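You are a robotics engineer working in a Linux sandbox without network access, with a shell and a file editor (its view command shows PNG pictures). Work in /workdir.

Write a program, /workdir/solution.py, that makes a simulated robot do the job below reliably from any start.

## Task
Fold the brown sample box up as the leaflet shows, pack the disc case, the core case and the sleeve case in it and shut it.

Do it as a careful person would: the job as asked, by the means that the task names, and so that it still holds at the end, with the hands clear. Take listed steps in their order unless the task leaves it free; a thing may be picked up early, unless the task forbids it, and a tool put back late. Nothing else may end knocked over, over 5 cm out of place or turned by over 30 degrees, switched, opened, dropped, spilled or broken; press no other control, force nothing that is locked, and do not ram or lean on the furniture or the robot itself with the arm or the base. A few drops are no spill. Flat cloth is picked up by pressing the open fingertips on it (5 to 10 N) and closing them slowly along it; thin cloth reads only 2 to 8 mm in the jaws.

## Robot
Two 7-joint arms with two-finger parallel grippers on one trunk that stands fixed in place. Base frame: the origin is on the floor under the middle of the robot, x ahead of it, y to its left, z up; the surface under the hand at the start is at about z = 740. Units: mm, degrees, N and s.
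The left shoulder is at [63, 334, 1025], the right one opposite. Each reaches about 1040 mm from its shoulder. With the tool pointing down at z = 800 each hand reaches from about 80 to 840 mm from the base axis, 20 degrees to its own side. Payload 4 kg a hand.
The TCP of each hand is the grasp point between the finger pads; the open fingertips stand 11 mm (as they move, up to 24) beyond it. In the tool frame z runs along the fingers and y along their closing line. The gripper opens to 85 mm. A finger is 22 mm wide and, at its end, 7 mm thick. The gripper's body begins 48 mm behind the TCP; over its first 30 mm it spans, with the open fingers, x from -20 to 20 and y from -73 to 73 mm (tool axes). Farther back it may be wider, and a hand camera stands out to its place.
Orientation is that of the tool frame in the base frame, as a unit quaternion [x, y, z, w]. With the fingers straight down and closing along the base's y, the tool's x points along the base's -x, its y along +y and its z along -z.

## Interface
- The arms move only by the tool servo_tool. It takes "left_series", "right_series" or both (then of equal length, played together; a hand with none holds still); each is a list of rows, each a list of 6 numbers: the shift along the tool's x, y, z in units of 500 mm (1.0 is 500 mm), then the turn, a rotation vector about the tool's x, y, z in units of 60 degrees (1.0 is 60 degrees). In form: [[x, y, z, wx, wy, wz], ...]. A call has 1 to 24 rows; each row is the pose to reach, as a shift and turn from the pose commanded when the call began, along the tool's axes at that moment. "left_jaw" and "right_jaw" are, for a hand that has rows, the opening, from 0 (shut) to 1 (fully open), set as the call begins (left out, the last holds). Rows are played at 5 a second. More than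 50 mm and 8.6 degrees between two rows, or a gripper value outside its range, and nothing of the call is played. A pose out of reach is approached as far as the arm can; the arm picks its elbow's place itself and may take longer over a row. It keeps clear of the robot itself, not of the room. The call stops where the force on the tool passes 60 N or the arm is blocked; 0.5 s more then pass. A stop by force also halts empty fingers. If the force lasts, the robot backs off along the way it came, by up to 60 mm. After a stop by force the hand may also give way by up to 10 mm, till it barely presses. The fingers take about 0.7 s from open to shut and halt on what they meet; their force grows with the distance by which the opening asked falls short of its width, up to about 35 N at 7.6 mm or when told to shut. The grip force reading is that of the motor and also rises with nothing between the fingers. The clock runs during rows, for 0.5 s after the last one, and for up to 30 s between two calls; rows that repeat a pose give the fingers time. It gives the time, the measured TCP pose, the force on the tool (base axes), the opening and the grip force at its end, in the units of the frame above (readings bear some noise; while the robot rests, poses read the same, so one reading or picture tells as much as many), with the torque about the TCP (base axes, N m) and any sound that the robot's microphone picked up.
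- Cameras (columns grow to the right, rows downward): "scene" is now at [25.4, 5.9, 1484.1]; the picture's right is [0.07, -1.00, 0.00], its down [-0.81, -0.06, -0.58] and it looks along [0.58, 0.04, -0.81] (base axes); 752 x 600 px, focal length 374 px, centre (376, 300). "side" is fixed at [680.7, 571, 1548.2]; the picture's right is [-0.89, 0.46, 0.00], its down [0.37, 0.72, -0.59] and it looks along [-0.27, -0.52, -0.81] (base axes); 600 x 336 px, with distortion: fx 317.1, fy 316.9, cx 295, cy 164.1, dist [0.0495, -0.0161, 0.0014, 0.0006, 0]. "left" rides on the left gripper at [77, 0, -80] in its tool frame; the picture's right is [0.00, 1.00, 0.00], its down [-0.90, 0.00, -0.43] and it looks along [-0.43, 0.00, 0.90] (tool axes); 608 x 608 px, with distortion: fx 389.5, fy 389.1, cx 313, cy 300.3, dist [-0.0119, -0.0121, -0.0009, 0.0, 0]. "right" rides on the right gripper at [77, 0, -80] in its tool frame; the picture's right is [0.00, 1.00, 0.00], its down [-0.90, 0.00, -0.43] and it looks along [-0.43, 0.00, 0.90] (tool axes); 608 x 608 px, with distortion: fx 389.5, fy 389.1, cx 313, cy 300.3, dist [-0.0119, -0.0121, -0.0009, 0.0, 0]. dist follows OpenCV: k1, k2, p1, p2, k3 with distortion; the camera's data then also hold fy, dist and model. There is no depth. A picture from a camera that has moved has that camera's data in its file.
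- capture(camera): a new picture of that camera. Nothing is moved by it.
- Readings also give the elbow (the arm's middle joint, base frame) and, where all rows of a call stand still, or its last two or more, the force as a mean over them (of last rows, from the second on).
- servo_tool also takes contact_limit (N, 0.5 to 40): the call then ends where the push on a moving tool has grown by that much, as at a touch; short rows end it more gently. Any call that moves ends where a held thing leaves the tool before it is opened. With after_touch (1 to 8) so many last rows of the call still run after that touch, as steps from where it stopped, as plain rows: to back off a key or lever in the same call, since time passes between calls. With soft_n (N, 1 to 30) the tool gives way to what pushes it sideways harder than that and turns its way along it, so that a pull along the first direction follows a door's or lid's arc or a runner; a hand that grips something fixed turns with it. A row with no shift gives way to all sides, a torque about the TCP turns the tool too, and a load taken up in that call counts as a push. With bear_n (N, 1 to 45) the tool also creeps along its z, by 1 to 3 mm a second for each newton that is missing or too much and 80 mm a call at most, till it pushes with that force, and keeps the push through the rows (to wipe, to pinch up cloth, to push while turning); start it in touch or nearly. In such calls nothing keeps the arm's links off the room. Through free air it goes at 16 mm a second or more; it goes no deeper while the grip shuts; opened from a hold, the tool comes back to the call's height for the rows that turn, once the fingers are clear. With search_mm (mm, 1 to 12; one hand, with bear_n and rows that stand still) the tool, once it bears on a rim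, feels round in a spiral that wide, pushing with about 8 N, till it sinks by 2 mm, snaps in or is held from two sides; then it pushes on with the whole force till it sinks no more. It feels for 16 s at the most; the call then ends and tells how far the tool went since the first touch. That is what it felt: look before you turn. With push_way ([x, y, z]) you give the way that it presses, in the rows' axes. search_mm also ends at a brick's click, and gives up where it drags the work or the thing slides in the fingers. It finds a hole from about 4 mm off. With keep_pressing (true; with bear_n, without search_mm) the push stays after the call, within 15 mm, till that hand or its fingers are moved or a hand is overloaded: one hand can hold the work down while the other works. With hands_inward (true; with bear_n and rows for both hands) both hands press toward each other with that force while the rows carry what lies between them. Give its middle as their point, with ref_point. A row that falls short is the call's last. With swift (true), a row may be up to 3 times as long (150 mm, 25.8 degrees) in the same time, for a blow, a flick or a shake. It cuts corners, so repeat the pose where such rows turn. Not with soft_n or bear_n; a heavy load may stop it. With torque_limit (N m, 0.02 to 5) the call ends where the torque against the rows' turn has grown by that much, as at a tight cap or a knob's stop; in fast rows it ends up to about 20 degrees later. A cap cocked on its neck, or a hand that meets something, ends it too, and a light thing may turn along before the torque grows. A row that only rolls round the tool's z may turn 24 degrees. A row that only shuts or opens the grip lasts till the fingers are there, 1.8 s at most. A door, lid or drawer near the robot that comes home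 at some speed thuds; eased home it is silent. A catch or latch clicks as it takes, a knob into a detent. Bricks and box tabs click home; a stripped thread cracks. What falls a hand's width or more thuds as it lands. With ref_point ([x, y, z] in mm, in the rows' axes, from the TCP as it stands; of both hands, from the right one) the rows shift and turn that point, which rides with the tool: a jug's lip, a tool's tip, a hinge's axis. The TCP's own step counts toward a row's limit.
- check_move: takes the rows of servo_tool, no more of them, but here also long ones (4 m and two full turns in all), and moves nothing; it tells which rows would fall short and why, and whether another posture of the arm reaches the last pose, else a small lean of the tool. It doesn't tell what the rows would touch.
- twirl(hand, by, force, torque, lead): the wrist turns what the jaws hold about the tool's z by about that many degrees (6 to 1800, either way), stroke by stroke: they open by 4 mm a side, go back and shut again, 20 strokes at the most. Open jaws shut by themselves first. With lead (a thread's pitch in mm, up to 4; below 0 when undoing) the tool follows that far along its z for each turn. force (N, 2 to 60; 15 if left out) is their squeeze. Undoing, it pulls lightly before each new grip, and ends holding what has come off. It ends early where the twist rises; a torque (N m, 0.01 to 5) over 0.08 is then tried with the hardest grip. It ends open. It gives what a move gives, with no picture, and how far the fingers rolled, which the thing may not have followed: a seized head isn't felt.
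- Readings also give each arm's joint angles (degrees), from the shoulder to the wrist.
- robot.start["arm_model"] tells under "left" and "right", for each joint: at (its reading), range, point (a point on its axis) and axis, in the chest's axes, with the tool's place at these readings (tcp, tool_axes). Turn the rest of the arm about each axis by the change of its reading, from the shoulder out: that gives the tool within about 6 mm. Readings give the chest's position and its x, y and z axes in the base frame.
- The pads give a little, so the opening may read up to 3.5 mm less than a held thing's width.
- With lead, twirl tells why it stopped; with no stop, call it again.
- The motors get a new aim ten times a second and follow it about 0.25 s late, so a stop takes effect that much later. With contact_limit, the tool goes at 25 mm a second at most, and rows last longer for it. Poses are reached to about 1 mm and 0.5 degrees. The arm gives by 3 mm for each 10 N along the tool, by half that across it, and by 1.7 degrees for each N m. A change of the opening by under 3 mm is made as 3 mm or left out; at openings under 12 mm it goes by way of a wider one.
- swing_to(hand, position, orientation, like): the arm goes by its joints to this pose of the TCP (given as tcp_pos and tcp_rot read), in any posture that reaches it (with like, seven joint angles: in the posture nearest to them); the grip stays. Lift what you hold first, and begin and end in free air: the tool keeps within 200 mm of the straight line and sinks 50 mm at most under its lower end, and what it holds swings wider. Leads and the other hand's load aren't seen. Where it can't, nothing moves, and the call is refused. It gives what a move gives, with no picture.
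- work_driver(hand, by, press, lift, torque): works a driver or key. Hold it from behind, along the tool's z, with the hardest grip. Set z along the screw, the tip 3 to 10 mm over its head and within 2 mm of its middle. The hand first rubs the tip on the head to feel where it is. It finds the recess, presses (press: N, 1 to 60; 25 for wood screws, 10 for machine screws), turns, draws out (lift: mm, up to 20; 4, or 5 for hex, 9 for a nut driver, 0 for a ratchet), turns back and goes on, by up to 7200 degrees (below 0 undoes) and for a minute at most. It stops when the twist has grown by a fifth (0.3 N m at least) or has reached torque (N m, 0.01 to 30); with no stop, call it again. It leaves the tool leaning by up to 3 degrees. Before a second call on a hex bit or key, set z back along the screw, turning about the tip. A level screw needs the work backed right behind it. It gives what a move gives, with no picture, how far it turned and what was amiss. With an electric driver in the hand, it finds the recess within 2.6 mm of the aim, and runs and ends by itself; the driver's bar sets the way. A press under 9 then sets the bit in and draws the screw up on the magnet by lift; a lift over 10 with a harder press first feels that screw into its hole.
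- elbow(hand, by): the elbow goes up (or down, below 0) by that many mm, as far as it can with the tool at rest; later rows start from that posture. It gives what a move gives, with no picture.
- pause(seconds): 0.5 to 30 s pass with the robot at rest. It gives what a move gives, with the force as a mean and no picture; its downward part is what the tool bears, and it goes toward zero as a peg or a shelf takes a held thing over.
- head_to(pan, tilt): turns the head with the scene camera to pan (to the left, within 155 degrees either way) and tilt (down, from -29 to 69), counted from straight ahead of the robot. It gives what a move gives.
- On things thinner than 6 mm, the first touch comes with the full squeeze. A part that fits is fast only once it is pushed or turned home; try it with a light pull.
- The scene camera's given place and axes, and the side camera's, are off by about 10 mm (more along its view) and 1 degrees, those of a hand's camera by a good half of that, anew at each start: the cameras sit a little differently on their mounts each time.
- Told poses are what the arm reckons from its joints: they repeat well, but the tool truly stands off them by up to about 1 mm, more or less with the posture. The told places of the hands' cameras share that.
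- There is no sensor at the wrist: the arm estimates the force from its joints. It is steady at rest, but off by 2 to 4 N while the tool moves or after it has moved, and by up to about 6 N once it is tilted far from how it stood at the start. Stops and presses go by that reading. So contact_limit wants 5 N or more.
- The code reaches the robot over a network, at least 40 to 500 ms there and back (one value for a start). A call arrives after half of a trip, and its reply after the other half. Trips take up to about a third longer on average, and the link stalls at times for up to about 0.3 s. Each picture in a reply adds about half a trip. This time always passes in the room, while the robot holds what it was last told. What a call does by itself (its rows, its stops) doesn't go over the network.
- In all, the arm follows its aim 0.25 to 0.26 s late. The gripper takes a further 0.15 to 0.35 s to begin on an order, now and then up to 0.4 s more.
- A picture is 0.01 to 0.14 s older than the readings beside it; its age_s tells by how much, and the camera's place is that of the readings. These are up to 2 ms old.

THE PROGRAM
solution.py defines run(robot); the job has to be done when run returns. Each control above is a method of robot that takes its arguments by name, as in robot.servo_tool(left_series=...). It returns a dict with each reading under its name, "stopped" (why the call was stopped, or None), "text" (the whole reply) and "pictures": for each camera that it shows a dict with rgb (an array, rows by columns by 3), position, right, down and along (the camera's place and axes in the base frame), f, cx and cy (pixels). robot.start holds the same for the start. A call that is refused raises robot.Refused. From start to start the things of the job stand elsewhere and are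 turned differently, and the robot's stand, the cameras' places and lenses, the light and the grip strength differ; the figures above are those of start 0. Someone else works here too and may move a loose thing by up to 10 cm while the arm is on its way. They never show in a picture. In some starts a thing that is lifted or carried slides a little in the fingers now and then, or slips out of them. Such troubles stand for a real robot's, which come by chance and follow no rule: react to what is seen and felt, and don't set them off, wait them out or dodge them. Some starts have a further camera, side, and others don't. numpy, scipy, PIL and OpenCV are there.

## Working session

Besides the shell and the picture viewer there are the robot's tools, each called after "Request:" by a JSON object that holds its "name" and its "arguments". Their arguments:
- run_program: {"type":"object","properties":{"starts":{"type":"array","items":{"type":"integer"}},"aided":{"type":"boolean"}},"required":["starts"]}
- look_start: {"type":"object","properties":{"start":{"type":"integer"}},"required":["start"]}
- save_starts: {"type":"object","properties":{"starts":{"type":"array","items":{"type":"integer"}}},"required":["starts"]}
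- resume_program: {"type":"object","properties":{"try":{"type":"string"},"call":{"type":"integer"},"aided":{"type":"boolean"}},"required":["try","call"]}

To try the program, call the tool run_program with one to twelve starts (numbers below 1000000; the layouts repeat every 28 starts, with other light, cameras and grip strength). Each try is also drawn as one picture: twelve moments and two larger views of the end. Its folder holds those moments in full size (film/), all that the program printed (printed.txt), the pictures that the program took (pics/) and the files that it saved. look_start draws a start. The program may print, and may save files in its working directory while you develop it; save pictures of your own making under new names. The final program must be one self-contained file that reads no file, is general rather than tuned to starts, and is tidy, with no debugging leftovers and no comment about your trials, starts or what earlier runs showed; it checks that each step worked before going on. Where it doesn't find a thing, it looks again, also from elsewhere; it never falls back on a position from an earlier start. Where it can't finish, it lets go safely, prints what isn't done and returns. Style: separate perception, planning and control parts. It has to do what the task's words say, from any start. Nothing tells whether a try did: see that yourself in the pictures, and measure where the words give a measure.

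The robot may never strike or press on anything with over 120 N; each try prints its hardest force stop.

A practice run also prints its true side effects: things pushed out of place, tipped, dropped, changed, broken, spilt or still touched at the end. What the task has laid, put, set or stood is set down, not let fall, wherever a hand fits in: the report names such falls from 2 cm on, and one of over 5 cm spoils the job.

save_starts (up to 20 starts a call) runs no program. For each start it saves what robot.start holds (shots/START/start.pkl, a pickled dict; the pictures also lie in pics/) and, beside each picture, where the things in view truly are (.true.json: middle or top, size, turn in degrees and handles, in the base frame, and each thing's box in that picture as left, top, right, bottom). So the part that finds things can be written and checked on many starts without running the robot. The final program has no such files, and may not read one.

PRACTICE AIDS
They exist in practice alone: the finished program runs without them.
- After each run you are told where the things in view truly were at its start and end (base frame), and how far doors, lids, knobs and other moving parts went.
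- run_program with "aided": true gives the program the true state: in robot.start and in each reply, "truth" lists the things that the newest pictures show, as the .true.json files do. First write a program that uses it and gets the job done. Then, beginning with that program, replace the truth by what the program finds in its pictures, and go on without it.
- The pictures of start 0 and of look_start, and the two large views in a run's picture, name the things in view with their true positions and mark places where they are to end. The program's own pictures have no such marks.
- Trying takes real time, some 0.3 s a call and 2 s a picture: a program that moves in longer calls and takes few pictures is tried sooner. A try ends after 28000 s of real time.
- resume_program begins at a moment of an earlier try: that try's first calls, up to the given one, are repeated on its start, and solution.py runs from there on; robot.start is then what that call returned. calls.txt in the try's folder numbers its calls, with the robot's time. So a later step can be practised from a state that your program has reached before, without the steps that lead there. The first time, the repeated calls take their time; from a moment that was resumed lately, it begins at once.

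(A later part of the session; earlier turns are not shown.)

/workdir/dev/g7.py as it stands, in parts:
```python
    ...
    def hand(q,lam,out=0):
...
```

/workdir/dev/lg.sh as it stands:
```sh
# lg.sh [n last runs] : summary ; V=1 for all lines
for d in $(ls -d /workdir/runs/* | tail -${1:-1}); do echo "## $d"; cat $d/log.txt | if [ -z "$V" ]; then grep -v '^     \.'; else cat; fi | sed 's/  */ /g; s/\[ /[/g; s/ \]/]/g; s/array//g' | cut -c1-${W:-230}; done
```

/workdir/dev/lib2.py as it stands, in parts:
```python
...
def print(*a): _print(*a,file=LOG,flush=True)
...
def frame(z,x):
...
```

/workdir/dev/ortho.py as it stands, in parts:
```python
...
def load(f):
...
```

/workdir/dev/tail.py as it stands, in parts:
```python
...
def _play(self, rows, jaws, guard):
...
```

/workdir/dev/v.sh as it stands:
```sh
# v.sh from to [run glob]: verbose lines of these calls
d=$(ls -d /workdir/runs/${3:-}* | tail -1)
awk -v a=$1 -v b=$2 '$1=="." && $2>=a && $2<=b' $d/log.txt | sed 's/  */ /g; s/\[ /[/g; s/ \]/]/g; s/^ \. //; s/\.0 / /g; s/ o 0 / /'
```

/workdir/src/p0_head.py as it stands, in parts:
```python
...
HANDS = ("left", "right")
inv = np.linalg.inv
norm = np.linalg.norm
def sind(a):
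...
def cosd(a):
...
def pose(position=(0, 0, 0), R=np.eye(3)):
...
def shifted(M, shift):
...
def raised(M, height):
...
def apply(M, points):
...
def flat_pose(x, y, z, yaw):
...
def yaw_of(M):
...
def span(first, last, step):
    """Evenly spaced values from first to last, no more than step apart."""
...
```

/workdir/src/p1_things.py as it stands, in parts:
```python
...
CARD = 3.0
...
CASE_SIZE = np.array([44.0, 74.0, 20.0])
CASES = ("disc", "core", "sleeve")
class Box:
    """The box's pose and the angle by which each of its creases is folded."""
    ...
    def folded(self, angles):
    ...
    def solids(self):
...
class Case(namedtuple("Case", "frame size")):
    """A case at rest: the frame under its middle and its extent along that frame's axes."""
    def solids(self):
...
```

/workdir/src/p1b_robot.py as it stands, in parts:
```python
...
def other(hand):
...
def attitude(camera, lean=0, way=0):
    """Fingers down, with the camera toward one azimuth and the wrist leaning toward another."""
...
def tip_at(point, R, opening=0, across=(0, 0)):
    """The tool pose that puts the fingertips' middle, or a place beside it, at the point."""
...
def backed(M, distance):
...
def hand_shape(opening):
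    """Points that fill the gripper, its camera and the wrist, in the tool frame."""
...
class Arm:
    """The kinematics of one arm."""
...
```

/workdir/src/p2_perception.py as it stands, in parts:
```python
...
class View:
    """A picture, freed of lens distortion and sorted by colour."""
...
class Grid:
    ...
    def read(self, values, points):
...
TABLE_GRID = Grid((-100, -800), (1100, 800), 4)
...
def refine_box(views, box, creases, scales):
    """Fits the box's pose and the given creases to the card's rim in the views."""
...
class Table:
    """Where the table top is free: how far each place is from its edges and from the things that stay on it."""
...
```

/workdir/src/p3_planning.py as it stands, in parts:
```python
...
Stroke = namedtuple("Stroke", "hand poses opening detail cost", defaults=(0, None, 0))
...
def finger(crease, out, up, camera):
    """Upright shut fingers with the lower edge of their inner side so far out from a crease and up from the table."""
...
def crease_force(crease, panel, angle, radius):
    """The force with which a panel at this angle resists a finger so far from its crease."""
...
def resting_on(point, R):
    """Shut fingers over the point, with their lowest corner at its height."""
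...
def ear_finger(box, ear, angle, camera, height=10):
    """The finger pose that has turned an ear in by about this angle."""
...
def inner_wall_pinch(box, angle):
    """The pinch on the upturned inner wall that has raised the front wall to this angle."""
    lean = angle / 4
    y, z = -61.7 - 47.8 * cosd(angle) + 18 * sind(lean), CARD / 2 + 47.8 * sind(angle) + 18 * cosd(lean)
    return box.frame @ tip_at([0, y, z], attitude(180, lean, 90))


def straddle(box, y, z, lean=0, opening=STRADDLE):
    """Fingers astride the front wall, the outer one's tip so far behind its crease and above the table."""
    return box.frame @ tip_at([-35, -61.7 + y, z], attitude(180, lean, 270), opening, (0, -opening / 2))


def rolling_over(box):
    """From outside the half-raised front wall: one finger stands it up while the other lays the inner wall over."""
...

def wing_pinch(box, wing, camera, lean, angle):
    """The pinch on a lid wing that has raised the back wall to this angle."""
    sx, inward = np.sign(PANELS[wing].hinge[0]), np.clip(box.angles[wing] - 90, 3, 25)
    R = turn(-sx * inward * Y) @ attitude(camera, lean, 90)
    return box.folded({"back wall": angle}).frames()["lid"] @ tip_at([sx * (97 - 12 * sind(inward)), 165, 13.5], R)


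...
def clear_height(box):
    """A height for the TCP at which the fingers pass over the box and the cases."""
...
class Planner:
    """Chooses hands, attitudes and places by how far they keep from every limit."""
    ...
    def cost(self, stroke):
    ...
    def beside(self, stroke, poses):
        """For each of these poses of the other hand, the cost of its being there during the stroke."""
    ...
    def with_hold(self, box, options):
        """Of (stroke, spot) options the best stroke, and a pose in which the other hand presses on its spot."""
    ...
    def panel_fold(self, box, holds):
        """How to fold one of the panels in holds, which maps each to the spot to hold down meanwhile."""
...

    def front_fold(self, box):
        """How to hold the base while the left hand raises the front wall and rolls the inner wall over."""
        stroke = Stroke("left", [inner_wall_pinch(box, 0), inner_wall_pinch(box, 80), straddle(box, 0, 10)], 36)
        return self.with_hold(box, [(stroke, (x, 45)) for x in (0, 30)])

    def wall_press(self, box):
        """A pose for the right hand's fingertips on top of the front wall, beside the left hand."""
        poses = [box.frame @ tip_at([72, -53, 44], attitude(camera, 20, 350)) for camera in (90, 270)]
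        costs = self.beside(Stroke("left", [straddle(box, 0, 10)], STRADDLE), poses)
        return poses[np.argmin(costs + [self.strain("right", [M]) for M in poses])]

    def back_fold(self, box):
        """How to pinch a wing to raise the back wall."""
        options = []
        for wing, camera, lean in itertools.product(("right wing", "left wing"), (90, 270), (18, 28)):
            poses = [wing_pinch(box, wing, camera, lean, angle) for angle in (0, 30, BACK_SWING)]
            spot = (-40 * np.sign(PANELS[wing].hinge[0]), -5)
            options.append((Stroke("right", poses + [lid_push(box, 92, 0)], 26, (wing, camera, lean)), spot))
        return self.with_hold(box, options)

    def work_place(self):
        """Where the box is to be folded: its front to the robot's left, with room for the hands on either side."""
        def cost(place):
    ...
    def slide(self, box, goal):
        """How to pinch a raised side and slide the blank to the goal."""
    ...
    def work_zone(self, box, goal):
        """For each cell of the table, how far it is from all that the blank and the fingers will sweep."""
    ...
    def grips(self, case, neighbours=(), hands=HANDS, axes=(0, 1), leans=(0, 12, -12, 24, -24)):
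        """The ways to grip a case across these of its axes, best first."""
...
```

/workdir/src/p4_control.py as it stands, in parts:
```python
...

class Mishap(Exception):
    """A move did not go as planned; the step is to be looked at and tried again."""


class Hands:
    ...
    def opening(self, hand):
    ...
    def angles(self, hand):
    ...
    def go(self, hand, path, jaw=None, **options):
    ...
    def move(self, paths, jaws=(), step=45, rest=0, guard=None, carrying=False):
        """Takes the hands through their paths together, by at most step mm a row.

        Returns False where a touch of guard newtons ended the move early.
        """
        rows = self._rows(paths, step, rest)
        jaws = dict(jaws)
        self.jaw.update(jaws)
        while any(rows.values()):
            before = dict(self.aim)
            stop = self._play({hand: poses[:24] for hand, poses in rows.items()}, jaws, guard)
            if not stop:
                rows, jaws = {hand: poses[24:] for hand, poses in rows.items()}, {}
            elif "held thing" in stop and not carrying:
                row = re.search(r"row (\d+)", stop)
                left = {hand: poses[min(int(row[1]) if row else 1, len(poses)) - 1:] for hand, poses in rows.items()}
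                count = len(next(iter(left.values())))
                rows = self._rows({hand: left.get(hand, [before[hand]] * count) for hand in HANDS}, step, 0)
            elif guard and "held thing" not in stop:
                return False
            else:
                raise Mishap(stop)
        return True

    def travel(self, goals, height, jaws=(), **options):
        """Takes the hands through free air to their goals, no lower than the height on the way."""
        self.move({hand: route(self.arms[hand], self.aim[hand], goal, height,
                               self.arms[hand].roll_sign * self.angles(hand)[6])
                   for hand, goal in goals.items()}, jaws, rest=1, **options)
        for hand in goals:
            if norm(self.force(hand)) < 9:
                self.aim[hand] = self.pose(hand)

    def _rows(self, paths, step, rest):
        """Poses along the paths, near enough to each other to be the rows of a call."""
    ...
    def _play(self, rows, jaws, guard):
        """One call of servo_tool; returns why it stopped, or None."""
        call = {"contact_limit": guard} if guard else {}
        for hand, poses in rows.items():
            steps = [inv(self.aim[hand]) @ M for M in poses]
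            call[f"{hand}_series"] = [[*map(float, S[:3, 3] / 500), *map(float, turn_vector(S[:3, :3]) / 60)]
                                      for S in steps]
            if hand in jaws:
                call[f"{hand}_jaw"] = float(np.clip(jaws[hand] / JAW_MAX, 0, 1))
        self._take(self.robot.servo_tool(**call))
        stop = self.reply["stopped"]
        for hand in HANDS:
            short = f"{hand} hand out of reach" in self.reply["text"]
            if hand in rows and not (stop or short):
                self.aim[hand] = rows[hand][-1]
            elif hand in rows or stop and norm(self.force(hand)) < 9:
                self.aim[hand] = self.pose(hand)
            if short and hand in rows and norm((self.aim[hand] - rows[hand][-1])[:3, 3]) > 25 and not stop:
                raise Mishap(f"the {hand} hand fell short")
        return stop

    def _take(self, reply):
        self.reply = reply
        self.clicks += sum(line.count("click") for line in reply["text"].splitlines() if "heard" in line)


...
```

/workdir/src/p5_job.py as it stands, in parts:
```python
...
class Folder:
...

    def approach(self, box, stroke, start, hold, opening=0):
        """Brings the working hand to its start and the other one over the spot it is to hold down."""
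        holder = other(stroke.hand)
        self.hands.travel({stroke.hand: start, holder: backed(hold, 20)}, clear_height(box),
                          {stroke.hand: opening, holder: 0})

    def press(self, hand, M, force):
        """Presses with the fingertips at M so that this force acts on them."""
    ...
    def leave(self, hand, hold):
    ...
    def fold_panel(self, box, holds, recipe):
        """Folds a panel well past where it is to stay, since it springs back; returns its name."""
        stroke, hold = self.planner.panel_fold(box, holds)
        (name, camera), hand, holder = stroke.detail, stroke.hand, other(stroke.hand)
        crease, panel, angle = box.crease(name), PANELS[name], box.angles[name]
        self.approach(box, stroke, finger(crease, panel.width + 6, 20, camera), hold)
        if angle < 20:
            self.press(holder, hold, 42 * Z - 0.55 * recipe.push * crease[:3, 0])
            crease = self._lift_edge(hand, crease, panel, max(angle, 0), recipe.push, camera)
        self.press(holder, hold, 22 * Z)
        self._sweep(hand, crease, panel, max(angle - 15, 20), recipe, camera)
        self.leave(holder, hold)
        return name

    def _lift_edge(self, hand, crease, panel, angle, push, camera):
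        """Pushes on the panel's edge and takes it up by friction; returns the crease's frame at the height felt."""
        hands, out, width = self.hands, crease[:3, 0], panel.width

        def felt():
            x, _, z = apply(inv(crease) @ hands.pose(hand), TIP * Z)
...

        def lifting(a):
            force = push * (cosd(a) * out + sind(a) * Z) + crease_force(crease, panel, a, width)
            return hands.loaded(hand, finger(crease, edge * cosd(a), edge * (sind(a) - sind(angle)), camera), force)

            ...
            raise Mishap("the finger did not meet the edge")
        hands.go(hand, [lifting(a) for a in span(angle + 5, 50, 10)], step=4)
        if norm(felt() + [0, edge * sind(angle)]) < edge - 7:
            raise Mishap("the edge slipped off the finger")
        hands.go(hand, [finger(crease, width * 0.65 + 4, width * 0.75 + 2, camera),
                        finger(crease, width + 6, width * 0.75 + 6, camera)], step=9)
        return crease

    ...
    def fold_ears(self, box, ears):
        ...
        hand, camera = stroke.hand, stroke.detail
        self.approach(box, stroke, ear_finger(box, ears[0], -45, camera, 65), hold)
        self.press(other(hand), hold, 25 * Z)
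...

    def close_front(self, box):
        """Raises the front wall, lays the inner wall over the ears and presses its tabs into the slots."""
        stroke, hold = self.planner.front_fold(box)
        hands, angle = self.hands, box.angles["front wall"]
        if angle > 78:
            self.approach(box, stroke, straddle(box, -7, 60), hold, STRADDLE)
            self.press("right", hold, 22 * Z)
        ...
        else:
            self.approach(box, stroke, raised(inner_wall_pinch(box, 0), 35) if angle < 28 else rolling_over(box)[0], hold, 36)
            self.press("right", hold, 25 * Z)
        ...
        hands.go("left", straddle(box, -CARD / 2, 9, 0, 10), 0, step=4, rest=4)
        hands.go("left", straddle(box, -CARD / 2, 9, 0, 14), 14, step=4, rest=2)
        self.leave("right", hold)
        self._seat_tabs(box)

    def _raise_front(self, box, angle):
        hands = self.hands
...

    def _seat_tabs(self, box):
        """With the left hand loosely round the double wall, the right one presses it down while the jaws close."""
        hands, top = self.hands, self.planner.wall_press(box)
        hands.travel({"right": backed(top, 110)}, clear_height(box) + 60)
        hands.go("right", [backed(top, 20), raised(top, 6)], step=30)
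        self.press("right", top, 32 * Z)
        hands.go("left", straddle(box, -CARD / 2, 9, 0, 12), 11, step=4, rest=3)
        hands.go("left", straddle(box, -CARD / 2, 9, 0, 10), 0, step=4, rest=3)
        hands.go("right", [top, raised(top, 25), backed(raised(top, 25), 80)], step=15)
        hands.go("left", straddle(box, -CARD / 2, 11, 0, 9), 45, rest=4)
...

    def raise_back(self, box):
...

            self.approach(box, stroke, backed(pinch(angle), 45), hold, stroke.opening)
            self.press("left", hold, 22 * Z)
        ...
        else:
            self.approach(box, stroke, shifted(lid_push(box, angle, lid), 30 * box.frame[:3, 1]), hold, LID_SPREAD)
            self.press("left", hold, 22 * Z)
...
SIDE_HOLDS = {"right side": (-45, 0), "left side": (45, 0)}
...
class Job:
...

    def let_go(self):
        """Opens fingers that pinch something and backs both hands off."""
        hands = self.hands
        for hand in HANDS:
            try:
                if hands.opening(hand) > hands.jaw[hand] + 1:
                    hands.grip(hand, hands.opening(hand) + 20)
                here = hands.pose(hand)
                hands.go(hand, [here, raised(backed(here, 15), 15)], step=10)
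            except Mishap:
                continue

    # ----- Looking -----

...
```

```bash
cd /workdir; cat >> dev/ld.py <<'EOF'
def shot(s):
    d=pickle.load(open(f'/workdir/shots/{s}/start.pkl','rb'))
    th={t['name']:t for f in glob.glob(f'/workdir/shots/{s}/pics/*.true.json') for t in json.load(open(f))['things']}
    v=View(d['pictures']['scene']); T=th['brown sample box']; tb=Box(flat_pose(*T['centre'][:2],740,T['yaw']))
    b=refine_box([v],tb,[],(10,4,1.5)); v.pose=tb.frame@inv(b.frame)@v.pose
    cs={n:Case(flat_pose(*th[n+' case']['centre'][:2],740,th[n+' case']['yaw']),CASE_SIZE) for n in CASES}
    tab=Table(v,740,[tb,*cs.values()]); chest=pose(d['chest position'],np.transpose(d['chest axes']))
    return tb,cs,Planner({h:Arm(d['arm_model'][h],chest) for h in HANDS},tab)
EOF
cat > dev/t5.py <<'EOF'
exec(open('/workdir/dev/ld.py').read())
import pickle
out={}
for s in range(28):
    b,cs,P=shot(s); g=P.work_place(); st,h=P.panel_fold(b,SIDE_HOLDS)
    c1=P.cost(st); c2=P.cost(Stroke(other(st.hand),[h]))+P.beside(st,[h])[0]
    sl=P.slide(b.folded({st.detail[0]:85}),g); z=P.work_zone(b,g)
    way=[n[0] for n in CASES if TABLE_GRID.read(z,cs[n].solids()[0]).min()<4]
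    print(s,b.frame[:2,3].round(),round(yaw_of(b.frame)),'goal',g[:2,3],round(yaw_of(g)%360),st.hand[0],st.detail[0][0],'%.1f %.1f'%(c1,c2),'slide',sl.hand[0],'%.1f'%P.cost(sl),way,'pack',['%.1f'%P.grips(cs[n],axes=(1,),leans=(0,))[0].cost for n in CASES])
EOF
time python3 dev/t5.py
```

```text
0 [555. 137.] 159 goal [470.  55.] 180 l r 0.0 1.4 slide l 0.1 ['d', 's'] pack ['0.0', '0.3', '0.0']
1 [428. -18.] -81 goal [465.  55.] 180 r r 0.1 0.0 slide l 0.2 ['d'] pack ['0.4', '0.0', '0.0']
2 [457. -13.] -60 goal [430.  55.] 180 r r 0.0 0.0 slide l 0.3 ['c', 's'] pack ['0.4', '0.0', '0.0']
3 [622.  48.] 88 goal [470.  55.] 180 l r 0.0 0.0 slide l 0.7 ['c'] pack ['0.0', '0.0', '0.0']
4 [445. -46.] 19 goal [430.  55.] 180 l l 0.0 0.3 slide r 0.5 [] pack ['0.1', '0.0', '0.0']
5 [525. -67.] 108 goal [470.  55.] 180 r l 0.0 0.0 slide r 0.2 ['d', 'c'] pack ['0.0', '0.0', '0.0']
6 [348.  76.] -14 goal [360.  95.] 176 r l 0.9 0.0 slide r 0.8 ['c', 's'] pack ['0.0', '5.1', '0.0']
7 [574. -38.] -31 goal [470.  55.] 180 l l 0.0 1.2 slide l 0.4 ['s'] pack ['0.0', '0.0', '0.0']
8 [439. -11.] -112 goal [470.  55.] 180 l l 0.0 0.0 slide l 0.2 ['d', 's'] pack ['0.0', '0.9', '0.0']
9 [380.  91.] 16 goal [430.  55.] 180 l r 0.0 0.0 slide r 0.6 ['s'] pack ['0.0', '0.0', '0.0']
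10 [545. -13.] 162 goal [430.  55.] 180 l r 0.0 1.2 slide l 0.0 ['c'] pack ['0.1', '0.0', '0.0']
11 [391. -90.] -66 goal [460.  75.] 176 r r 0.0 0.0 slide l 0.5 ['d', 'c'] pack ['0.0', '0.0', '0.4']
12 [381.  12.] -101 goal [415.  55.] 180 l l 0.1 0.0 slide l 0.2 ['d', 'c', 's'] pack ['0.0', '0.6', '0.0']
13 [612. -66.] 31 goal [470.  55.] 180 r l 0.0 1.3 slide r 0.4 ['d', 'c', 's'] pack ['0.0', '0.0', '0.0']
14 [521.  19.] 33 goal [430.  55.] 180 r l 0.0 1.2 slide r 0.4 ['d', 's'] pack ['0.0', '0.0', '0.0']
15 [538.  -4.] -156 goal [450.  -5.] 180 l r 0.1 1.3 slide l 0.1 ['d'] pack ['0.7', '2.7', '0.0']
16 [382. -20.] 164 goal [365.  45.] 180 r r 0.0 0.5 slide l 0.0 ['c', 's'] pack ['0.2', '0.9', '0.0']
17 [458.  59.] 142 goal [430.  55.] 180 r l 0.5 0.0 slide l 0.1 ['d'] pack ['0.0', '0.0', '0.0']
18 [377. 119.] -100 goal [430.  55.] 180 l l 0.0 0.0 slide l 0.2 ['d', 'c', 's'] pack ['0.0', '0.0', '0.0']
19 [463. -90.] -111 goal [430.  55.] 180 l l 0.0 0.0 slide l 0.2 ['d', 'c'] pack ['0.0', '0.0', '0.0']
20 [397. 122.] -85 goal [375.  55.] 180 l l 0.1 0.0 slide l 0.2 ['d', 'c', 's'] pack ['0.0', '0.0', '0.0']
21 [445.  47.] 173 goal [430.  55.] 180 r r 0.1 0.0 slide l 0.0 ['c'] pack ['0.3', '0.0', '0.0']
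22 [ 367. -102.] -80 goal [430.  55.] 180 r r 0.0 0.0 slide l 0.3 ['c'] pack ['0.2', '0.0', '0.0']
23 [562.   6.] -171 goal [430.  55.] 180 l r 0.3 1.4 slide l 0.0 ['d', 'c'] pack ['0.0', '0.0', '0.0']
24 [562.  11.] 149 goal [430.  55.] 180 l r 0.0 1.2 slide l 0.1 ['d', 's'] pack ['0.0', '0.0', '0.0']
25 [552. -38.] 15 goal [430.  55.] 180 r l 0.0 1.3 slide r 0.5 ['c'] pack ['0.0', '0.0', '0.0']
26 [442. -42.] -84 goal [425.  55.] 180 r r 0.0 0.0 slide l 0.2 ['d'] pack ['0.0', '0.0', '0.1']
27 [ 415. -117.] -28 goal [430.  55.] 180 r r 0.0 0.0 slide l 0.7 ['d', 'c'] pack ['0.0', '0.0', '0.0']
real	0m30.847s
user	0m30.533s
sys	0m0.463s
```

```bash
cd /workdir; python3 - <<'EOF'
p='src/p5_job.py'; s=open(p).read()
def rep(a,b):
    global s
    assert s.count(a)==1,(s.count(a),a); s=s.replace(a,b)
rep('''        def lifting(a):
            force = push * (cosd(a) * out + sind(a) * Z) + crease_force(crease, panel, a, width)
''','''        def lifting(a, share=1.0):
            force = share * push * (cosd(a) * out + sind(a) * Z) + crease_force(crease, panel, a, width)
''')
rep('''span(angle + 5, 50, 10)], step=4)
''','''span(angle + 5, 28, 8)], step=4)
''')
rep('''        hands.go(hand, [finger(crease, width * 0.65 + 4, width * 0.75 + 2, camera),
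                        finger(crease, width + 6, width * 0.75 + 6, camera)], step=9)
''','''        hands.go(hand, [lifting(38, 0.75), lifting(48, 0.5), lifting(52, 0.2),
                        finger(crease, width + 6, width * 0.8, camera)], step=6)
''')
rep('''        hands, top = self.hands, self.planner.wall_press(box)
        hands.travel({"right": backed(top, 110)}, clear_height(box) + 60)
        hands.go("right", [backed(top, 20), raised(top, 6)], step=30)
''','''        hands, top = self.hands, wall_press(box)
        over = shifted(raised(top, 25), 70 * box.frame[:3, 1])
        hands.go("right", [raised(hands.aim["right"], 35), over, raised(top, 18)], step=30)
''')
rep('''[top, raised(top, 25), backed(raised(top, 25), 80)], step=15)''','''[top, raised(top, 25), over], step=15)''')
a=s.index("    def let_go(self):"); b=s.index("    # ----- Looking")
s=s[:a]+'''    def let_go(self):
        """Opens fingers that may be round something and takes both hands up, the one that holds the box last."""
        hands = self.hands
        for hand in sorted(HANDS, key=lambda h: hands.force(h)[2] * (hands.opening(h) < 1)):
            try:
                here = hands.pose(hand)
                hands.go(hand, here, hands.opening(hand) + 14 if hands.opening(hand) > 1 else None, step=10, rest=3)
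                here = backed(here, 45)
                hands.go(hand, [here, raised(here, max(self.table.level + 100 - here[2, 3], 0))], step=12)
            except Mishap:
                continue

'''+s[b:]
open(p,'w').write(s)
p='src/p3_planning.py'; s=open(p).read()
a=s.index("    def wall_press("); b=s.index("    def back_fold(")
s=s[:a]+s[b:]
rep("tip_at([-35, -61.7 + y, z]","tip_at([-48, -61.7 + y, z]")
rep('''def wing_pinch(''','''def wall_press(box):
    """Shut fingers on top of the front wall, beside the hand that is astride it."""
    return box.frame @ tip_at([68, -54, 44], attitude(90, 17, 0))


def wing_pinch(''')
rep('''        return self.with_hold(box, [(stroke, (x, 45)) for x in (0, 30)])
''','''        return stroke, box.frame @ resting_on([15, 46, CARD], attitude(90, 28, 80))
''') if 0 else None
a=s.index("    def front_fold("); b=s.index("    def back_fold(")
s=s[:a]+s[b:]
rep('''def wall_press(box):''','''def base_hold(box):
    """Shut fingers on the back of the base, clear of the hand that works on the front wall."""
    return box.frame @ resting_on([10, 46, CARD], attitude(90, 28, 80))


def wall_press(box):''')
open(p,'w').write(s)
p='src/p5_job.py'; s=open(p).read()
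rep('''    def approach(self, box, stroke, start, hold, opening=0):
        """Brings the working hand to its start and the other one over the spot it is to hold down."""
        holder = other(stroke.hand)
        self.hands.travel({stroke.hand: start, holder: backed(hold, 20)}, clear_height(box),
                          {stroke.hand: opening, holder: 0})
''','''    def approach(self, box, hand, start, hold, opening=0):
        """Brings the working hand to its start and the other one over the spot it is to hold down."""
        holder = other(hand)
        self.hands.travel({hand: start, holder: backed(hold, 20)}, clear_height(box), {hand: opening, holder: 0})
''')
rep("self.approach(box, stroke, finger(","self.approach(box, hand, finger(")
rep("self.approach(box, stroke, ear_finger(","self.approach(box, hand, ear_finger(")
rep('''        stroke, hold = self.planner.front_fold(box)
        hands, angle = self.hands, box.angles["front wall"]
''','''        hands, hold, angle = self.hands, base_hold(box), box.angles["front wall"]
''')
rep("self.approach(box, stroke, straddle(",'self.approach(box, "left", straddle(')
rep("self.approach(box, stroke, raised(inner",'self.approach(box, "left", raised(inner')
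rep("self.approach(box, stroke, backed(pinch",'self.approach(box, "right", backed(pinch')
rep("self.approach(box, stroke, shifted(lid_push",'self.approach(box, "right", shifted(lid_push')
open(p,'w').write(s)
EOF
python3 dev/build.py 3 99 runs/039_start21/state113.pkl
```

```text
1730 lines
```

Request:
{"name": "resume_program", "arguments": {"try": "039_start21", "call": 113, "aided": true}}

```text
start 21: the program ran to its end; ended at 494 s after 80 calls; force stops 1, the hardest at 68 N; side effects: sam box front is still touched; sam box inner is still touched; picture: runs/040_start21/film.png
truly, at the start (base frame, mm): brown sample box middle [445.0, 47.0, 741.0], turned 173.0 degrees; disc case middle [332.0, 331.0, 750.0], turned -46.0 degrees; brown sample box inside top [445.0, 45.0, 743.0], turned 173.0 degrees; core case middle [461.0, 282.0, 750.0], turned -136.0 degrees; sleeve case middle [422.0, -301.0, 750.0], turned -139.0 degrees; brown sample box left lid wing middle [535.0, -128.0, 741.0], turned to 0.0 degrees (shut 90.0, open 0.0); brown sample box left back ear middle [556.0, -50.0, 741.0], turned to 0.0 degrees (shut 90.0, open 0.0); brown sample box lid middle [425.0, -111.0, 741.0], turned to -0.0 degrees (shut 90.0, open 0.0); brown sample box lid flap middle [415.0, -183.0, 741.0], turned to 0.0 degrees (shut 90.0, open 0.0); brown sample box back wall middle [435.0, -35.0, 741.0], turned to -0.0 degrees (shut 90.0, open 0.0); brown sample box inner wall middle [462.0, 175.0, 741.0], turned to 0.0 degrees (shut 90.0, open 0.0); brown sample box left side middle [566.0, 31.0, 741.0], turned to 0.0 degrees (shut 90.0, open 0.0); brown sample box wall top middle [459.0, 152.0, 741.0], turned to -0.0 degrees (shut 90.0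, open 0.0); brown sample box front wall middle [456.0, 128.0, 741.0], turned to -0.0 degrees (shut 90.0, open 0.0); brown sample box left front ear middle [577.0, 114.0, 741.0], turned to -0.0 degrees (shut 90.0, open 0.0); brown sample box right lid wing middle [313.0, -99.0, 741.0], turned to 0.0 degrees (shut 90.0, open 0.0)
truly, at the end (base frame, mm): brown sample box middle [338.0, 490.0, 990.0], turned -156.0 degrees; disc case middle [332.0, 331.0, 750.0], turned -46.0 degrees; brown sample box inside top [338.0, 488.0, 991.0], turned -156.0 degrees; core case middle [462.0, 301.0, 750.0], turned -136.0 degrees; sleeve case middle [422.0, -301.0, 750.0], turned -139.0 degrees; brown sample box left front ear middle [354.0, 545.0, 1071.0], turned to 89.4 degrees (shut 90.0, open 0.0); brown sample box front wall middle [295.0, 522.0, 1028.0], turned to 88.2 degrees (shut 90.0, open 0.0); brown sample box wall top middle [289.0, 507.0, 1043.0], turned to 51.5 degrees (shut 90.0, open 0.0); brown sample box inner wall middle [301.0, 509.0, 1028.0], turned to 105.3 degrees (shut 90.0, open 0.0); brown sample box left side middle [408.0, 512.0, 1064.0], turned to 87.3 degrees (shut 90.0, open 0.0); brown sample box left back ear middle [427.0, 460.0, 1029.0], turned to 82.4 degrees (shut 90.0, open 0.0); brown sample box right front ear middle [239.0, 493.0, 983.0], turned to 89.4 degrees (shut 90.0, open 0.0); brown sample box back wall middle [387.0, 432.0, 960.0], turned to -1.7 degrees (shut 90.0, open 0.0); brown sample box right side middle [255.0, 444.0, 946.0], turned to 87.3 degrees (shut 90.0, open 0.0); brown sample box right back ear middle [309.0, 407.0, 938.0], turned to 83.1 degrees (shut 90.0, open 0.0); brown sample box left lid wing middle [519.0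, 415.0, 993.0], turned to 0.1 degrees (shut 90.0, open 0.0)
truly, parts that move: brown sample box left lid wing turns from 90 (shut) to 0 (open) degrees: 0 at the start, 0 to 0.1 on the way, 0.1 at the end; brown sample box left back ear turns from 90 (shut) to 0 (open) degrees: 0 at the start, -22.1 to 158.8 on the way, 82.4 at the end; brown sample box lid turns from 90 (shut) to 0 (open) degrees: -0 at the start, -0.1 to 0.1 on the way, 0.1 at the end; brown sample box lid flap turns from 90 (shut) to 0 (open) degrees: 0 at the start, 0 to 0 on the way, 0 at the end; brown sample box back wall turns from 90 (shut) to 0 (open) degrees: -0 at the start, -1.7 to 1 on the way, -1.7 at the end; brown sample box inner wall turns from 90 (shut) to 0 (open) degrees: 0 at the start, 0 to 136.2 on the way, 105.3 at the end; brown sample box left side turns from 90 (shut) to 0 (open) degrees: 0 at the start, 0 to 143.8 on the way, 87.3 at the end; brown sample box wall top turns from 90 (shut) to 0 (open) degrees: -0 at the start, -1 to 73.1 on the way, 51.5 at the end
Stopped, because the right hand fell short. Not done: closing the front wall; creasing the wings and the flap; raising the back wall; packing the disc case; packing the core case; packing the sleeve case; shutting the lid.
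```

```bash
cd /workdir; bash dev/lg.sh
```

```text
## /workdir/runs/040_start21
 > 113 close_front
 ! 128 ['press', '_seat_tabs', 'close_front'] stopped in row 7 (left hand): the held thing left the tool; the commanded pose is now the measured one
LOOK n=137 t=349 box [413.1 47. 739.8] 179.8 err [-0.9 -1.] -0.2 ag0.79 RS=83 LS=83/86 RF=79/84 LF=82/84 RB=87 LB=82 FW=52/52 TOP=81/41 IN=28/74 d[331 331] c[460 302] s[420 -301]
 > 137 close_front
 ! 146 ['press', '_seat_tabs', 'close_front'] stopped in row 7 (left hand): the held thing left the tool; the commanded pose is now the measured one
LOOK n=155 t=393 box [413.5 42.6 739.8] 179.0 err [-1.5 -0.4] 0.0 ag0.81 RS=83 LS=83/86 RF=79/84 LF=82/84 RB=87 LB=82/83 FW=53/52 TOP=81/41 IN=31/74 d[331 331] c[461 302] s[421 -301]
 > 155 close_front
LOOK n=172 t=436 box [413.9 40. 739.8] 178.9 err [-1.1 0.] -0.1 ag0.79 RS=83 LS=83/86 RF=79/84 LF=82/84 RB=87 LB=82/83 FW=53/52 TOP=81/42 IN=34/74 d[331 331] c[460 302] s[420 -301]
 > 172 close_front
 ! 184 ['_seat_tabs', 'close_front', 'action'] right hand out of reach, approached as far as the arm can: row 6 (row 6: the arm would meet the robot's body; short by 5.0 mm and 0.0 degrees)
 MISHAP 184 close_front the right hand fell short
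 ! 188 ['let_go', 'until', 'close_front'] right hand out of reach, approached as far as the arm can: row 4 (row 4: the arm would meet the other arm; short by 10.0 mm and 0.0 degrees)
 ! 189 ['travel', 'look', 'until'] right hand out of reach, approached as far as the arm can: row 2 (row 2: the arm would meet the other arm; short by 16.0 mm and 5.0 degrees)
 MISHAP 189 look the right hand fell short
 ! 190 ['let_go', 'run', 'run'] stops so far: 1, the hardest at 68 N | stopped in row 16 (left hand): the force on the tool passed its limit at 68 N (the readings are from after the stop); the commanded pose is now the me
 ! 191 ['let_go', 'run', 'run'] stops so far: 1, the hardest at 68 N
 ! 192 ['let_go', 'run', 'run'] right hand out of reach, approached as far as the arm can: row 2 (row 2: the arm would meet the other arm; short by 10.0 mm and 0.0 degrees) | stops so far: 1, the hardest at 68 N
 ! 193 ['travel', 'run', 'run'] stops so far: 1, the hardest at 68 N
END n=193 t=494 real 136
```

```bash
cd /workdir; bash dev/v.sh 122 134; bash dev/v.sh 161 168;  bash dev/v.sh 179 190; cat runs/026_start21/solution.py | grep -A22 'def lock2'
```

```text
122 315.3 close_front/action l tip [-47.8 -70.3 42.3] e [0.4 -0.6 -0.4] F [-1 -5 -1] o 25.6 q [-19 53 -14 115 -66 47 70]
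123 320.3 close_front/action l tip [-48.7 -50.1 28.5] e [-0.5 0.4 12.8] F [5 -5 24] o 26 q [48 41 28 104 -29 41 -4]
124 323.2 close_front/action l tip [-49.1 -54.9 18.5] e [-1. 3.1 9.5] F [2 1 17] o 18.1 q [47 42 28 105 -30 40 -3]
125 325.2 close_front/action l tip [-47.7 -55.6 9.7] e [0.3 0.6 0.7] F [2 2 2] o 15.6 q [47 43 27 105 -30 39 -3]
126 326.9 leave/close_front r tip [11.5 55.1 24.2] e [-0.1 -0.2 -0.5] F [-2 0 0] q [6 43 -31 123 -51 1 -66]
127 330.3 _seat_tabs/close_front r tip [67.5 -54.1 61.6] e [-0.6 -0.2 -0.4] F [-1 0 1] q [92 44 40 100 -20 37 -137]
128 333.1 press/_seat_tabs r tip [67.8 -53.6 47.2] e [-6.5 -5. 22.6] F [1 2 6] q [91 45 39 101 -21 34 -137]
129 334.8 press/_seat_tabs l tip [-47.8 -56.9 8.8] e [0.1 -0.7 -0.2] F [1 -2 0] o 13.1 q [46 44 27 105 -30 39 -3]
129 334.8 press/_seat_tabs r tip [67.8 -53.4 45.4] e [-6.4 -4.8 20.8] F [-1 6 43] q [91 45 39 101 -21 34 -136]
130 336.5 _seat_tabs/close_front l tip [-47.6 -57.1 8.8] e [0.4 0.1 -0.2] F [0 -2 0] o 13.1 q [46 43 27 105 -30 39 -2]
131 338.2 _seat_tabs/close_front l tip [-47.6 -59.1 8.5] e [0.3 -1. -0.5] F [3 -2 -1] o 9.1 q [46 43 27 105 -30 39 -2]
132 340.9 _seat_tabs/close_front r tip [68.2 16.3 67.4] e [0. 0.4 -1.5] F [-1 0 0] q [90 37 41 113 -19 29 -132]
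133 342.9 _seat_tabs/close_front l tip [-48.4 -59. 9.7] e [-0.5 -0.3 -1.3] F [1 -1 -2] o 45.2 q [46 43 27 105 -30 39 -2]
134 344.7 _seat_tabs/close_front l tip [-48. -58.7 74.7] e [-0.1 -0.1 -0.3] F [1 0 -2] o 45.2 q [49 36 31 102 -24 48 -7]
161 414.3 close_front/action l tip [-47.9 -56.3 11.] e [0.2 -0.2 2.] F [0 -2 2] o 14.8 q [57 48 44 104 -46 47 11]
162 416 leave/close_front r tip [11.7 55.8 24.7] e [0.1 0.5 0.] F [-2 -1 1] q [38 38 14 125 -93 30 -30]
163 419.9 _seat_tabs/close_front r tip [68.2 -54.5 61.8] e [0.3 -0.7 -0.2] F [-1 0 0] q [94 45 45 101 -24 38 -134]
164 422.2 press/_seat_tabs r tip [69.7 -53.9 45.5] e [-4.7 -5.2 20.8] F [-1 2 38] q [94 46 43 102 -26 35 -133]
165 423.9 _seat_tabs/close_front l tip [-47.5 -56. 9.8] e [0.6 1. 0.8] F [-2 1 -1] o 14.1 q [57 48 44 104 -46 47 11]
166 425.6 _seat_tabs/close_front l tip [-47.4 -58.1 9.7] e [0.6 0.1 0.7] F [-1 -3 -1] o 9.1 q [57 48 44 104 -45 47 11]
167 428.4 _seat_tabs/close_front r tip [68.7 16.1 69.2] e [0.8 0.1 0.2] F [-1 1 1] q [93 38 45 114 -23 30 -128]
168 430.3 _seat_tabs/close_front l tip [-47.7 -57.7 12.4] e [0.3 0.9 1.4] F [-1 1 -2] o 45.2 q [57 48 44 104 -45 47 11]
179 458.6 leave/close_front r tip [10.9 54.9 24.7] e [-0.6 -0.4 0.] F [-1 0 0] q [39 38 15 125 -93 30 -31]
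180 462.6 _seat_tabs/close_front r tip [68.4 -54.5 62.1] e [0.4 -0.6 0.1] F [0 1 0] q [95 45 46 102 -26 38 -132]
181 464.9 press/_seat_tabs r tip [68.5 -54.1 45.4] e [-5.9 -5.3 20.7] F [-3 4 40] q [94 46 44 103 -27 35 -132]
182 466.6 _seat_tabs/close_front l tip [-48. -56.9 9.1] e [-0.1 0.2 0.1] F [-2 -3 -1] o 14.1 q [59 50 48 103 -49 50 13]
183 468.4 _seat_tabs/close_front l tip [-48. -58.6 9.2] e [-0.1 -0.5 0.2] F [-2 -2 -1] o 9.1 q [59 50 48 103 -49 50 14]
184 470.5 _seat_tabs/close_front r tip [68.4 -33. 68.9] e [0.5 -49. -0.1] F [0 0 3] q [96 43 48 106 -27 36 -129]
185 472.2 let_go/until l tip [-48.1 -58. 10.3] e [0.1 0.4 1.] F [0 0 0] o 23.2 q [59 50 48 103 -49 50 14]
186 474.3 let_go/until l tip [-49. -58.6 76.7] e [-0.6 -0. 0.4] F [0 0 -1] o 23.6 q [62 44 54 101 -42 57 9]
187 476.1 let_go/until r tip [68.2 -33.1 68.8] e [-0. 0.1 0.] F [0 0 3] q [96 43 48 105 -26 36 -129]
188 477.8 let_go/until r tip [78. -33.6 103.2] e [-3.5 -0.3 -8.6] F [-1 1 1] q [99 39 50 104 -22 41 -133]
189 479.9 travel/look l tip [-46.2 -64.1 95.8] e [-35.1 78.1 -135.5] F [0 0 -1] o 9.1 q [63 42 55 100 -40 60 8]
189 479.9 travel/look r tip [76.3 -28.7 104.9] e [101.9 -266.5 -127.4] F [-1 0 1] q [98 39 50 104 -22 41 -131]
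190 485.3 let_go/run l tip [-70.8 -5.5 2.6] e [-24.9 58.7 -93.2] F [0 0 3] o 23.6 q [48 49 24 92 -25 46 -11]
def lock2(b):
    B=T([450,50,740],rot([0,0,1],173)); h='left'
    def S(p,z,lean,w):
        R=att(180,lean,270); n=np.array([0,cosd(lean),sind(lean)])
        return B@tipat(np.array([-35,-61.7+p,z])+n*w/2,R,(0,0,jaw_tip(w)))
    Pr=lambda z,y=-55: B@tipat([72,y,z],att(90,20,350))
    b.go('right',[Pr(50),Pr(29,-53)],step=4,hold=1); b.rep('right',' press',B,1); b.rep(h,'',B); b.truth()
    b.go(h,S(-1.5,9,0,12),jaw=11,step=4,hold=3); b.rep(h,' 11',B); b.rep('right','',B); b.truth()
    b.go(h,S(-1.5,9,0,10),jaw=0,step=4,hold=3); b.rep(h,' shut',B); b.rep('right','',B); b.truth()
    b.go('right',Pr(75)); b.truth()
    b.go(h,S(-1.5,11,0,9),jaw=50,hold=3); b.truth()
    b.go('right',Pr(120,100)); b.go(h,S(-1.5,80,0,9)); park(b,h,B); park(b,'right',B); b.truth()
STAGES=(lock2,)
```

```bash
cd /workdir; cat > dev/ed.py <<'EOF'
class F:
    def __init__(s,n):
        import glob; s.p=glob.glob(f'/workdir/src/{n}_*.py')[0]; s.s=open(s.p).read()
    def rep(s,a,b):
        assert s.s.count(a)==1,(s.s.count(a),a); s.s=s.s.replace(a,b); s.w(); return s
    def cut(s,a,b,new=''):
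        assert s.s.count(a)==1,(s.s.count(a),a); i=s.s.index(a); j=s.s.index(b,i+1) if b else len(s.s); s.s=s.s[:i]+new+s.s[j:]; s.w(); return s
    def w(s): open(s.p,'w').write(s.s)
EOF
python3 - <<'EOF'
exec(open('/workdir/dev/ed.py').read())
c=F('p4')
c.cut('''        rows = self._rows(paths, step, rest)
        jaws = dict(jaws)''','''    def travel(''','''        rows, jaws, hitches = self._rows(paths, step, rest), dict(jaws), 0
        self.jaw.update(jaws)
        while any(rows.values()):
            before = dict(self.aim)
            stop = self._play({hand: poses[:24] for hand, poses in rows.items()}, jaws, guard)
            if not stop:
                rows, jaws = {hand: poses[24:] for hand, poses in rows.items()}, {}
                continue
            hitches += 1
            if "out of reach" in stop and hitches < 3:
                self.raise_elbows()
            elif guard and "force" in stop:
                return False
            elif "held thing" not in stop or carrying or hitches > 5:
                raise Mishap(stop)
            row = re.search(r"row (\\d+)", stop)
            left = {hand: poses[min(int(row[1]) if row else 1, len(poses)) - 1:] for hand, poses in rows.items()}
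            count = len(next(iter(left.values())))
            rows = self._rows({hand: left.get(hand, [before[hand]] * count) for hand in HANDS}, step, rest)
        return True

    def raise_elbows(self):
        for hand in HANDS:
            if norm(self.force(hand)) < UNLOADED:
                self._take(self.robot.elbow(hand=hand, by=200))

''')
c.rep("if norm(self.force(hand)) < 9:\n                self.aim[hand] = self.pose(hand)\n\n    def _rows","if norm(self.force(hand)) < UNLOADED:\n                self.aim[hand] = self.pose(hand)\n\n    def _rows")
c.cut('''        stop = self.reply["stopped"]''','''    def _take(''','''        stop = self.reply["stopped"] or next((line for line in self.reply["text"].splitlines() if "out of reach" in line), None)
        self.aim.update({hand: poses[-1] for hand, poses in rows.items()})
        for hand in HANDS:
            loaded = norm(self.force(hand)) > UNLOADED
            felt = self.loaded(hand, self.pose(hand), self.force(hand)) if loaded else self.pose(hand)
            if stop and (hand in rows or not loaded) or norm((felt - self.aim[hand])[:3, 3]) > 20:
                self.aim[hand] = felt
        return stop

''')
c.rep("class Mishap(","UNLOADED = 9\n\n\nclass Mishap(")
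p=F('p3')
p.rep("resting_on([10, 46, CARD], attitude(90, 28, 80))","resting_on([45, 42, CARD], attitude(270, 28, 70))")
p.rep("tip_at([68, -54, 44], attitude(90, 17, 0))","tip_at([70, -55, 45], attitude(270, 15, 0))")
p.rep("tip_at([0, y, z], attitude(180, lean, 90))","tip_at([-35, y, z], attitude(180, lean, 90))")
j=F('p5')
j.cut('''        hands.go("left", straddle(box, -CARD / 2, 9, 0, 14), 14''','''    def _raise_front''','''        hands.go("left", straddle(box, -CARD / 2, 9, 0, 14), 14, step=4, rest=2)
        self.leave("right", hold)
        self._seat_tabs(box)

''')
j.cut('''        """With the left hand loosely round''','''        hands.go("right", [top, raised(top, 25), over]''','''        """The right hand presses the double wall down while the left one's jaws bring the tabs over the slots."""
        hands, top = self.hands, wall_press(box)
        over = shifted(raised(top, 25), 70 * box.frame[:3, 1])
        hands.go("right", [raised(hands.aim["right"], 35), over, raised(top, 18)], step=30)
        for opening in (10, 8.5, 11.5, 7):
            hands.go("left", straddle(box, -0.5, 9, 0, 11), opening, step=4, rest=4)
            self.press("right", top, 36 * Z)
            if hands.clicks:
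                break
            hands.move({"left": hands.aim["left"], "right": raised(top, 4)}, {"left": 15}, step=7, rest=2)
''')
EOF
cat > dev/t6.py <<'EOF'
exec(open('/workdir/dev/ld.py').read())
b=Box(np.eye(4))
def gap(A,a,B,c): return cKDTree(apply(A,hand_shape(a))).query(apply(B,hand_shape(c)))[0].min()
print([round(gap(M,25,base_hold(b),0)) for M in [inner_wall_pinch(b,a) for a in (0,50,80)]+rolling_over(b)], gap(straddle(b,-1.5,9,0,10),14,wall_press(b),0))
EOF
python3 dev/t6.py; python3 dev/build.py 3 99 runs/039_start21/state113.pkl
```

```text
[76, 55, 32, 140, 158, 123, 114, 85, 67, 48, 48] 18.839415545576518
1741 lines
```

Request:
{"name": "resume_program", "arguments": {"try": "039_start21", "call": 113, "aided": true}}

```text
start 21: the program ran to its end; ended at 706 s after 163 calls; force stops 0; side effects: none; picture: runs/041_start21/film.png
truly, at the start (base frame, mm): brown sample box middle [445.0, 47.0, 741.0], turned 173.0 degrees; disc case middle [332.0, 331.0, 750.0], turned -46.0 degrees; brown sample box inside top [445.0, 45.0, 743.0], turned 173.0 degrees; core case middle [461.0, 282.0, 750.0], turned -136.0 degrees; sleeve case middle [422.0, -301.0, 750.0], turned -139.0 degrees; brown sample box left lid wing middle [535.0, -128.0, 741.0], turned to 0.0 degrees (shut 90.0, open 0.0); brown sample box left back ear middle [556.0, -50.0, 741.0], turned to 0.0 degrees (shut 90.0, open 0.0); brown sample box lid middle [425.0, -111.0, 741.0], turned to -0.0 degrees (shut 90.0, open 0.0); brown sample box lid flap middle [415.0, -183.0, 741.0], turned to 0.0 degrees (shut 90.0, open 0.0); brown sample box back wall middle [435.0, -35.0, 741.0], turned to -0.0 degrees (shut 90.0, open 0.0); brown sample box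 inner wall middle [462.0, 175.0, 741.0], turned to 0.0 degrees (shut 90.0, open 0.0); brown sample box left side middle [566.0, 31.0, 741.0], turned to 0.0 degrees (shut 90.0, open 0.0); brown sample box wall top middle [459.0, 152.0, 741.0], turned to -0.0 degrees (shut 90.0, open 0.0); brown sample box front wall middle [456.0, 128.0, 741.0], turned to -0.0 degrees (shut 90.0, open 0.0); brown sample box left front ear middle [577.0, 114.0, 741.0], turned to -0.0 degrees (shut 90.0, open 0.0); brown sample box right lid wing middle [313.0, -99.0, 741.0], turned to 0.0 degrees (shut 90.0, open 0.0)
truly, at the end (base frame, mm): brown sample box middle [414.0, 53.0, 741.0], turned -179.0 degrees; disc case middle [475.0, 48.0, 753.0], turned 0.0 degrees; brown sample box inside top [414.0, 52.0, 743.0], turned -179.0 degrees; core case middle [421.0, 48.0, 753.0], turned 180.0 degrees
truly, parts that move: brown sample box left lid wing turns from 90 (shut) to 0 (open) degrees: 0 at the start, 0 to 172 on the way, 98 at the end; brown sample box left back ear turns from 90 (shut) to 0 (open) degrees: 0 at the start, 0 to 90.1 on the way, 89.3 at the end; brown sample box lid turns from 90 (shut) to 0 (open) degrees: -0 at the start, -0.1 to 92.4 on the way, 92.4 at the end; brown sample box lid flap turns from 90 (shut) to 0 (open) degrees: 0 at the start, 0 to 103.3 on the way, 87.3 at the end; brown sample box back wall turns from 90 (shut) to 0 (open) degrees: -0 at the start, -0.2 to 90.6 on the way, 88.1 at the end; brown sample box inner wall turns from 90 (shut) to 0 (open) degrees: 0 at the start, 0 to 123 on the way, 100.6 at the end; brown sample box left side turns from 90 (shut) to 0 (open) degrees: 0 at the start, 0 to 89 on the way, 89 at the end;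 brown sample box wall top turns from 90 (shut) to 0 (open) degrees: -0 at the start, -0.8 to 87.1 on the way, 78.2 at the end
The box is folded, packed and shut.
```

```bash
cd /workdir; bash dev/lg.sh
```

```text
## /workdir/runs/041_start21
 > 113 close_front
 ! 129 ['press', '_seat_tabs', 'close_front'] heard: click, click | stopped in row 7 (left hand): the held thing left the tool; the commanded pose is now the measured one
LOOK n=136 t=347 box [415.5 51.9 739.8] 179.9 err [2.5 -0.1] -1.1 ag0.80 RS=83 LS=83/89 RF=79/90 LF=82/90 RB=87 LB=82 FW=89/89 TOP=81/85 IN=99/94 d[331 331] c[460 302] s[420 -301]
 > 136 fold_panel
 plan left ('right wing', 0) cost 0.15 hold cam 135 lean 28 way -225 cost 0.00+0.03
LOOK n=152 t=388 box [415.1 52.1 739.8] 179.9 err [2.1 0.1] -1.1 ag0.78 RS=83 LS=83/89 RF=79/90 LF=82/90 RB=87 LB=82 FW=89/89 TOP=81/85 IN=99/94 RW=98/99 d[331 331] c[460 301] s[420 -301]
 > 152 fold_panel
 plan right ('left wing', 0) cost 0.43 hold cam -0 lean 28 way 0 cost 0.03+0.00
LOOK n=168 t=430 box [415.1 51.8 739.8] -180.0 err [2.1 -0.2] -1.0 ag0.80 RS=83/89 LS=83/89 RF=79/90 LF=82/90 RB=87 LB=82 FW=89/89 TOP=81/85 IN=99/94 RW=98/99 LW=156/99 d[331 331] c[460 302] s[421 -301]
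 > 168 fold_panel
 plan right ('flap', 0) cost 0.10 hold cam -90 lean 28 way -90 cost 0.20+2.11
LOOK n=181 t=461 box [415.6 51.5 739.8] 179.8 err [2.6 -0.5] -1.2 ag0.75 RS=83/89 LS=83/89 RF=79/90 LF=82/90 RB=87 LB=82 FW=89/89 TOP=81/85 IN=99/94 FL=54/52 RW=98/99 LW=156/99 d[332 331] c[460 302] s[420 -301]
 > 181 raise_back
 plan right ('left wing', 90, 28) cost 0.19 hold cam -0 lean 28 way 0 cost 0.14+0.58
LOOK n=195 t=499 box [416. 51.8 739.8] -179.8 err [3. -0.2] -0.8 ag0.78 RS=83 LS=83/89 RF=79/90 LF=82/90 RB=87 LB=82 FW=89/89 TOP=81/78 IN=99/100 BW=23/20 FL=54/52 RW=98/99 LW=156/99 d[331 331] c[461 302] s[422 -300]
 > 195 raise_back
 plan right ('left wing', 90, 28) cost 0.18 hold cam -0 lean 28 way 0 cost 0.13+0.49
LOOK n=207 t=536 box [415.9 52.1 739.8] -179.5 err [1.9 0.1] -0.5 ag0.77 RS=83 LS=83/89 RF=79/90 LF=82/90 RB=87 LB=82 FW=89/89 TOP=81/78 IN=99/100 BW=38/33 LID=-4/2 FL=54/52 RW=98/96 LW=156/99 d[332 331] c[460 301] s[422 -301]
 > 207 raise_back
 plan right ('right wing', 270, 28) cost 0.00 hold cam -90 lean 28 way -90 cost 0.02+0.25
LOOK n=217 t=564 box [416.1 51.5 739.8] -179.6 err [2.1 -0.5] -0.6 ag0.76 RS=83 LS=83/89 RF=79/90 LF=82/90 RB=87 LB=82 FW=89/89 TOP=81/78 IN=99/100 BW=45/41 LID=-3/2 FL=54/52 RW=98/96 LW=156/99 d[331 331] c[460 302] s[422 -301]
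 > 217 find_grip disc
 > 219 carry disc left w74 cost 0.30 [471.2 47.4]
 held [2.5 -0. -1.3] [0. 2.8 -0.]
 ! 226 ['set_down', 'carry', 'action'] stopped in row 2 (left hand): the force on the tool changed by as much as was asked; the commanded pose now lies on the row's line, as far along as th
LOOK n=231 t=594 box [416.2 51.9 739.8] -179.5 err [2.2 -0.1] -0.5 ag0.76 RS=83 LS=83/89 RF=79/90 LF=82/90 RB=87 LB=82 FW=89/89 TOP=81/78 IN=99/100 BW=45/40 LID=-3/2 FL=54/52 RW=98/96 LW=156/99 d[474 47] c[460 302] s[422 -300]
 > 231 find_grip core
 > 233 carry core left w74 cost 0.00 [416.3 47.4]
 held [-2. 0. -1.8] [-0. -2.2 0.]
LOOK n=245 t=622 box [416.1 51.9 739.8] -179.6 err [2.1 -0.1] -0.6 ag0.75 RS=83 LS=83/89 RF=79/90 LF=82/90 RB=87 LB=82 FW=89/89 TOP=81/78 IN=99/100 BW=45/40 LID=-3/2 FL=54/52 RW=98/96 LW=156/99 d[473 46] c[416 47]E5 s[422 -301]
 > 245 find_grip sleeve
 > 247 carry sleeve right w74 cost 0.00 [361.1 47.]
 held [-2.8 -0. -3.] [-0. 0.4 0.]
LOOK n=259 t=653 box [416.3 51.7 739.8] -179.6 err [2.3 -0.3] -0.6 ag0.76 RS=83 LS=83/89 RF=79/90 LF=82/90 RB=87 LB=82 FW=89/89 TOP=81/78 IN=99/100 BW=45/40 LID=-3/2 FL=54/52 RW=98/96 LW=156/99 d[473 46] c[416 47]E5 s[361 47]E3
 > 259 close_lid
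LOOK n=275 t=702 box [417.1 53.8 739.8] -179.3 err [3.1 0.8] -0.3 ag0.75 RS=83 LS=83/89 RF=79/90 LF=82/90 RB=87 LB=82 FW=89/89 TOP=81/78 IN=99/101 BW=89/88 LID=91/92 FL=89/87 RW=98/96 LW=156/98 d[473 46] c[416 47]E5 s[361 47]E3
END n=276 t=706 real 213
```

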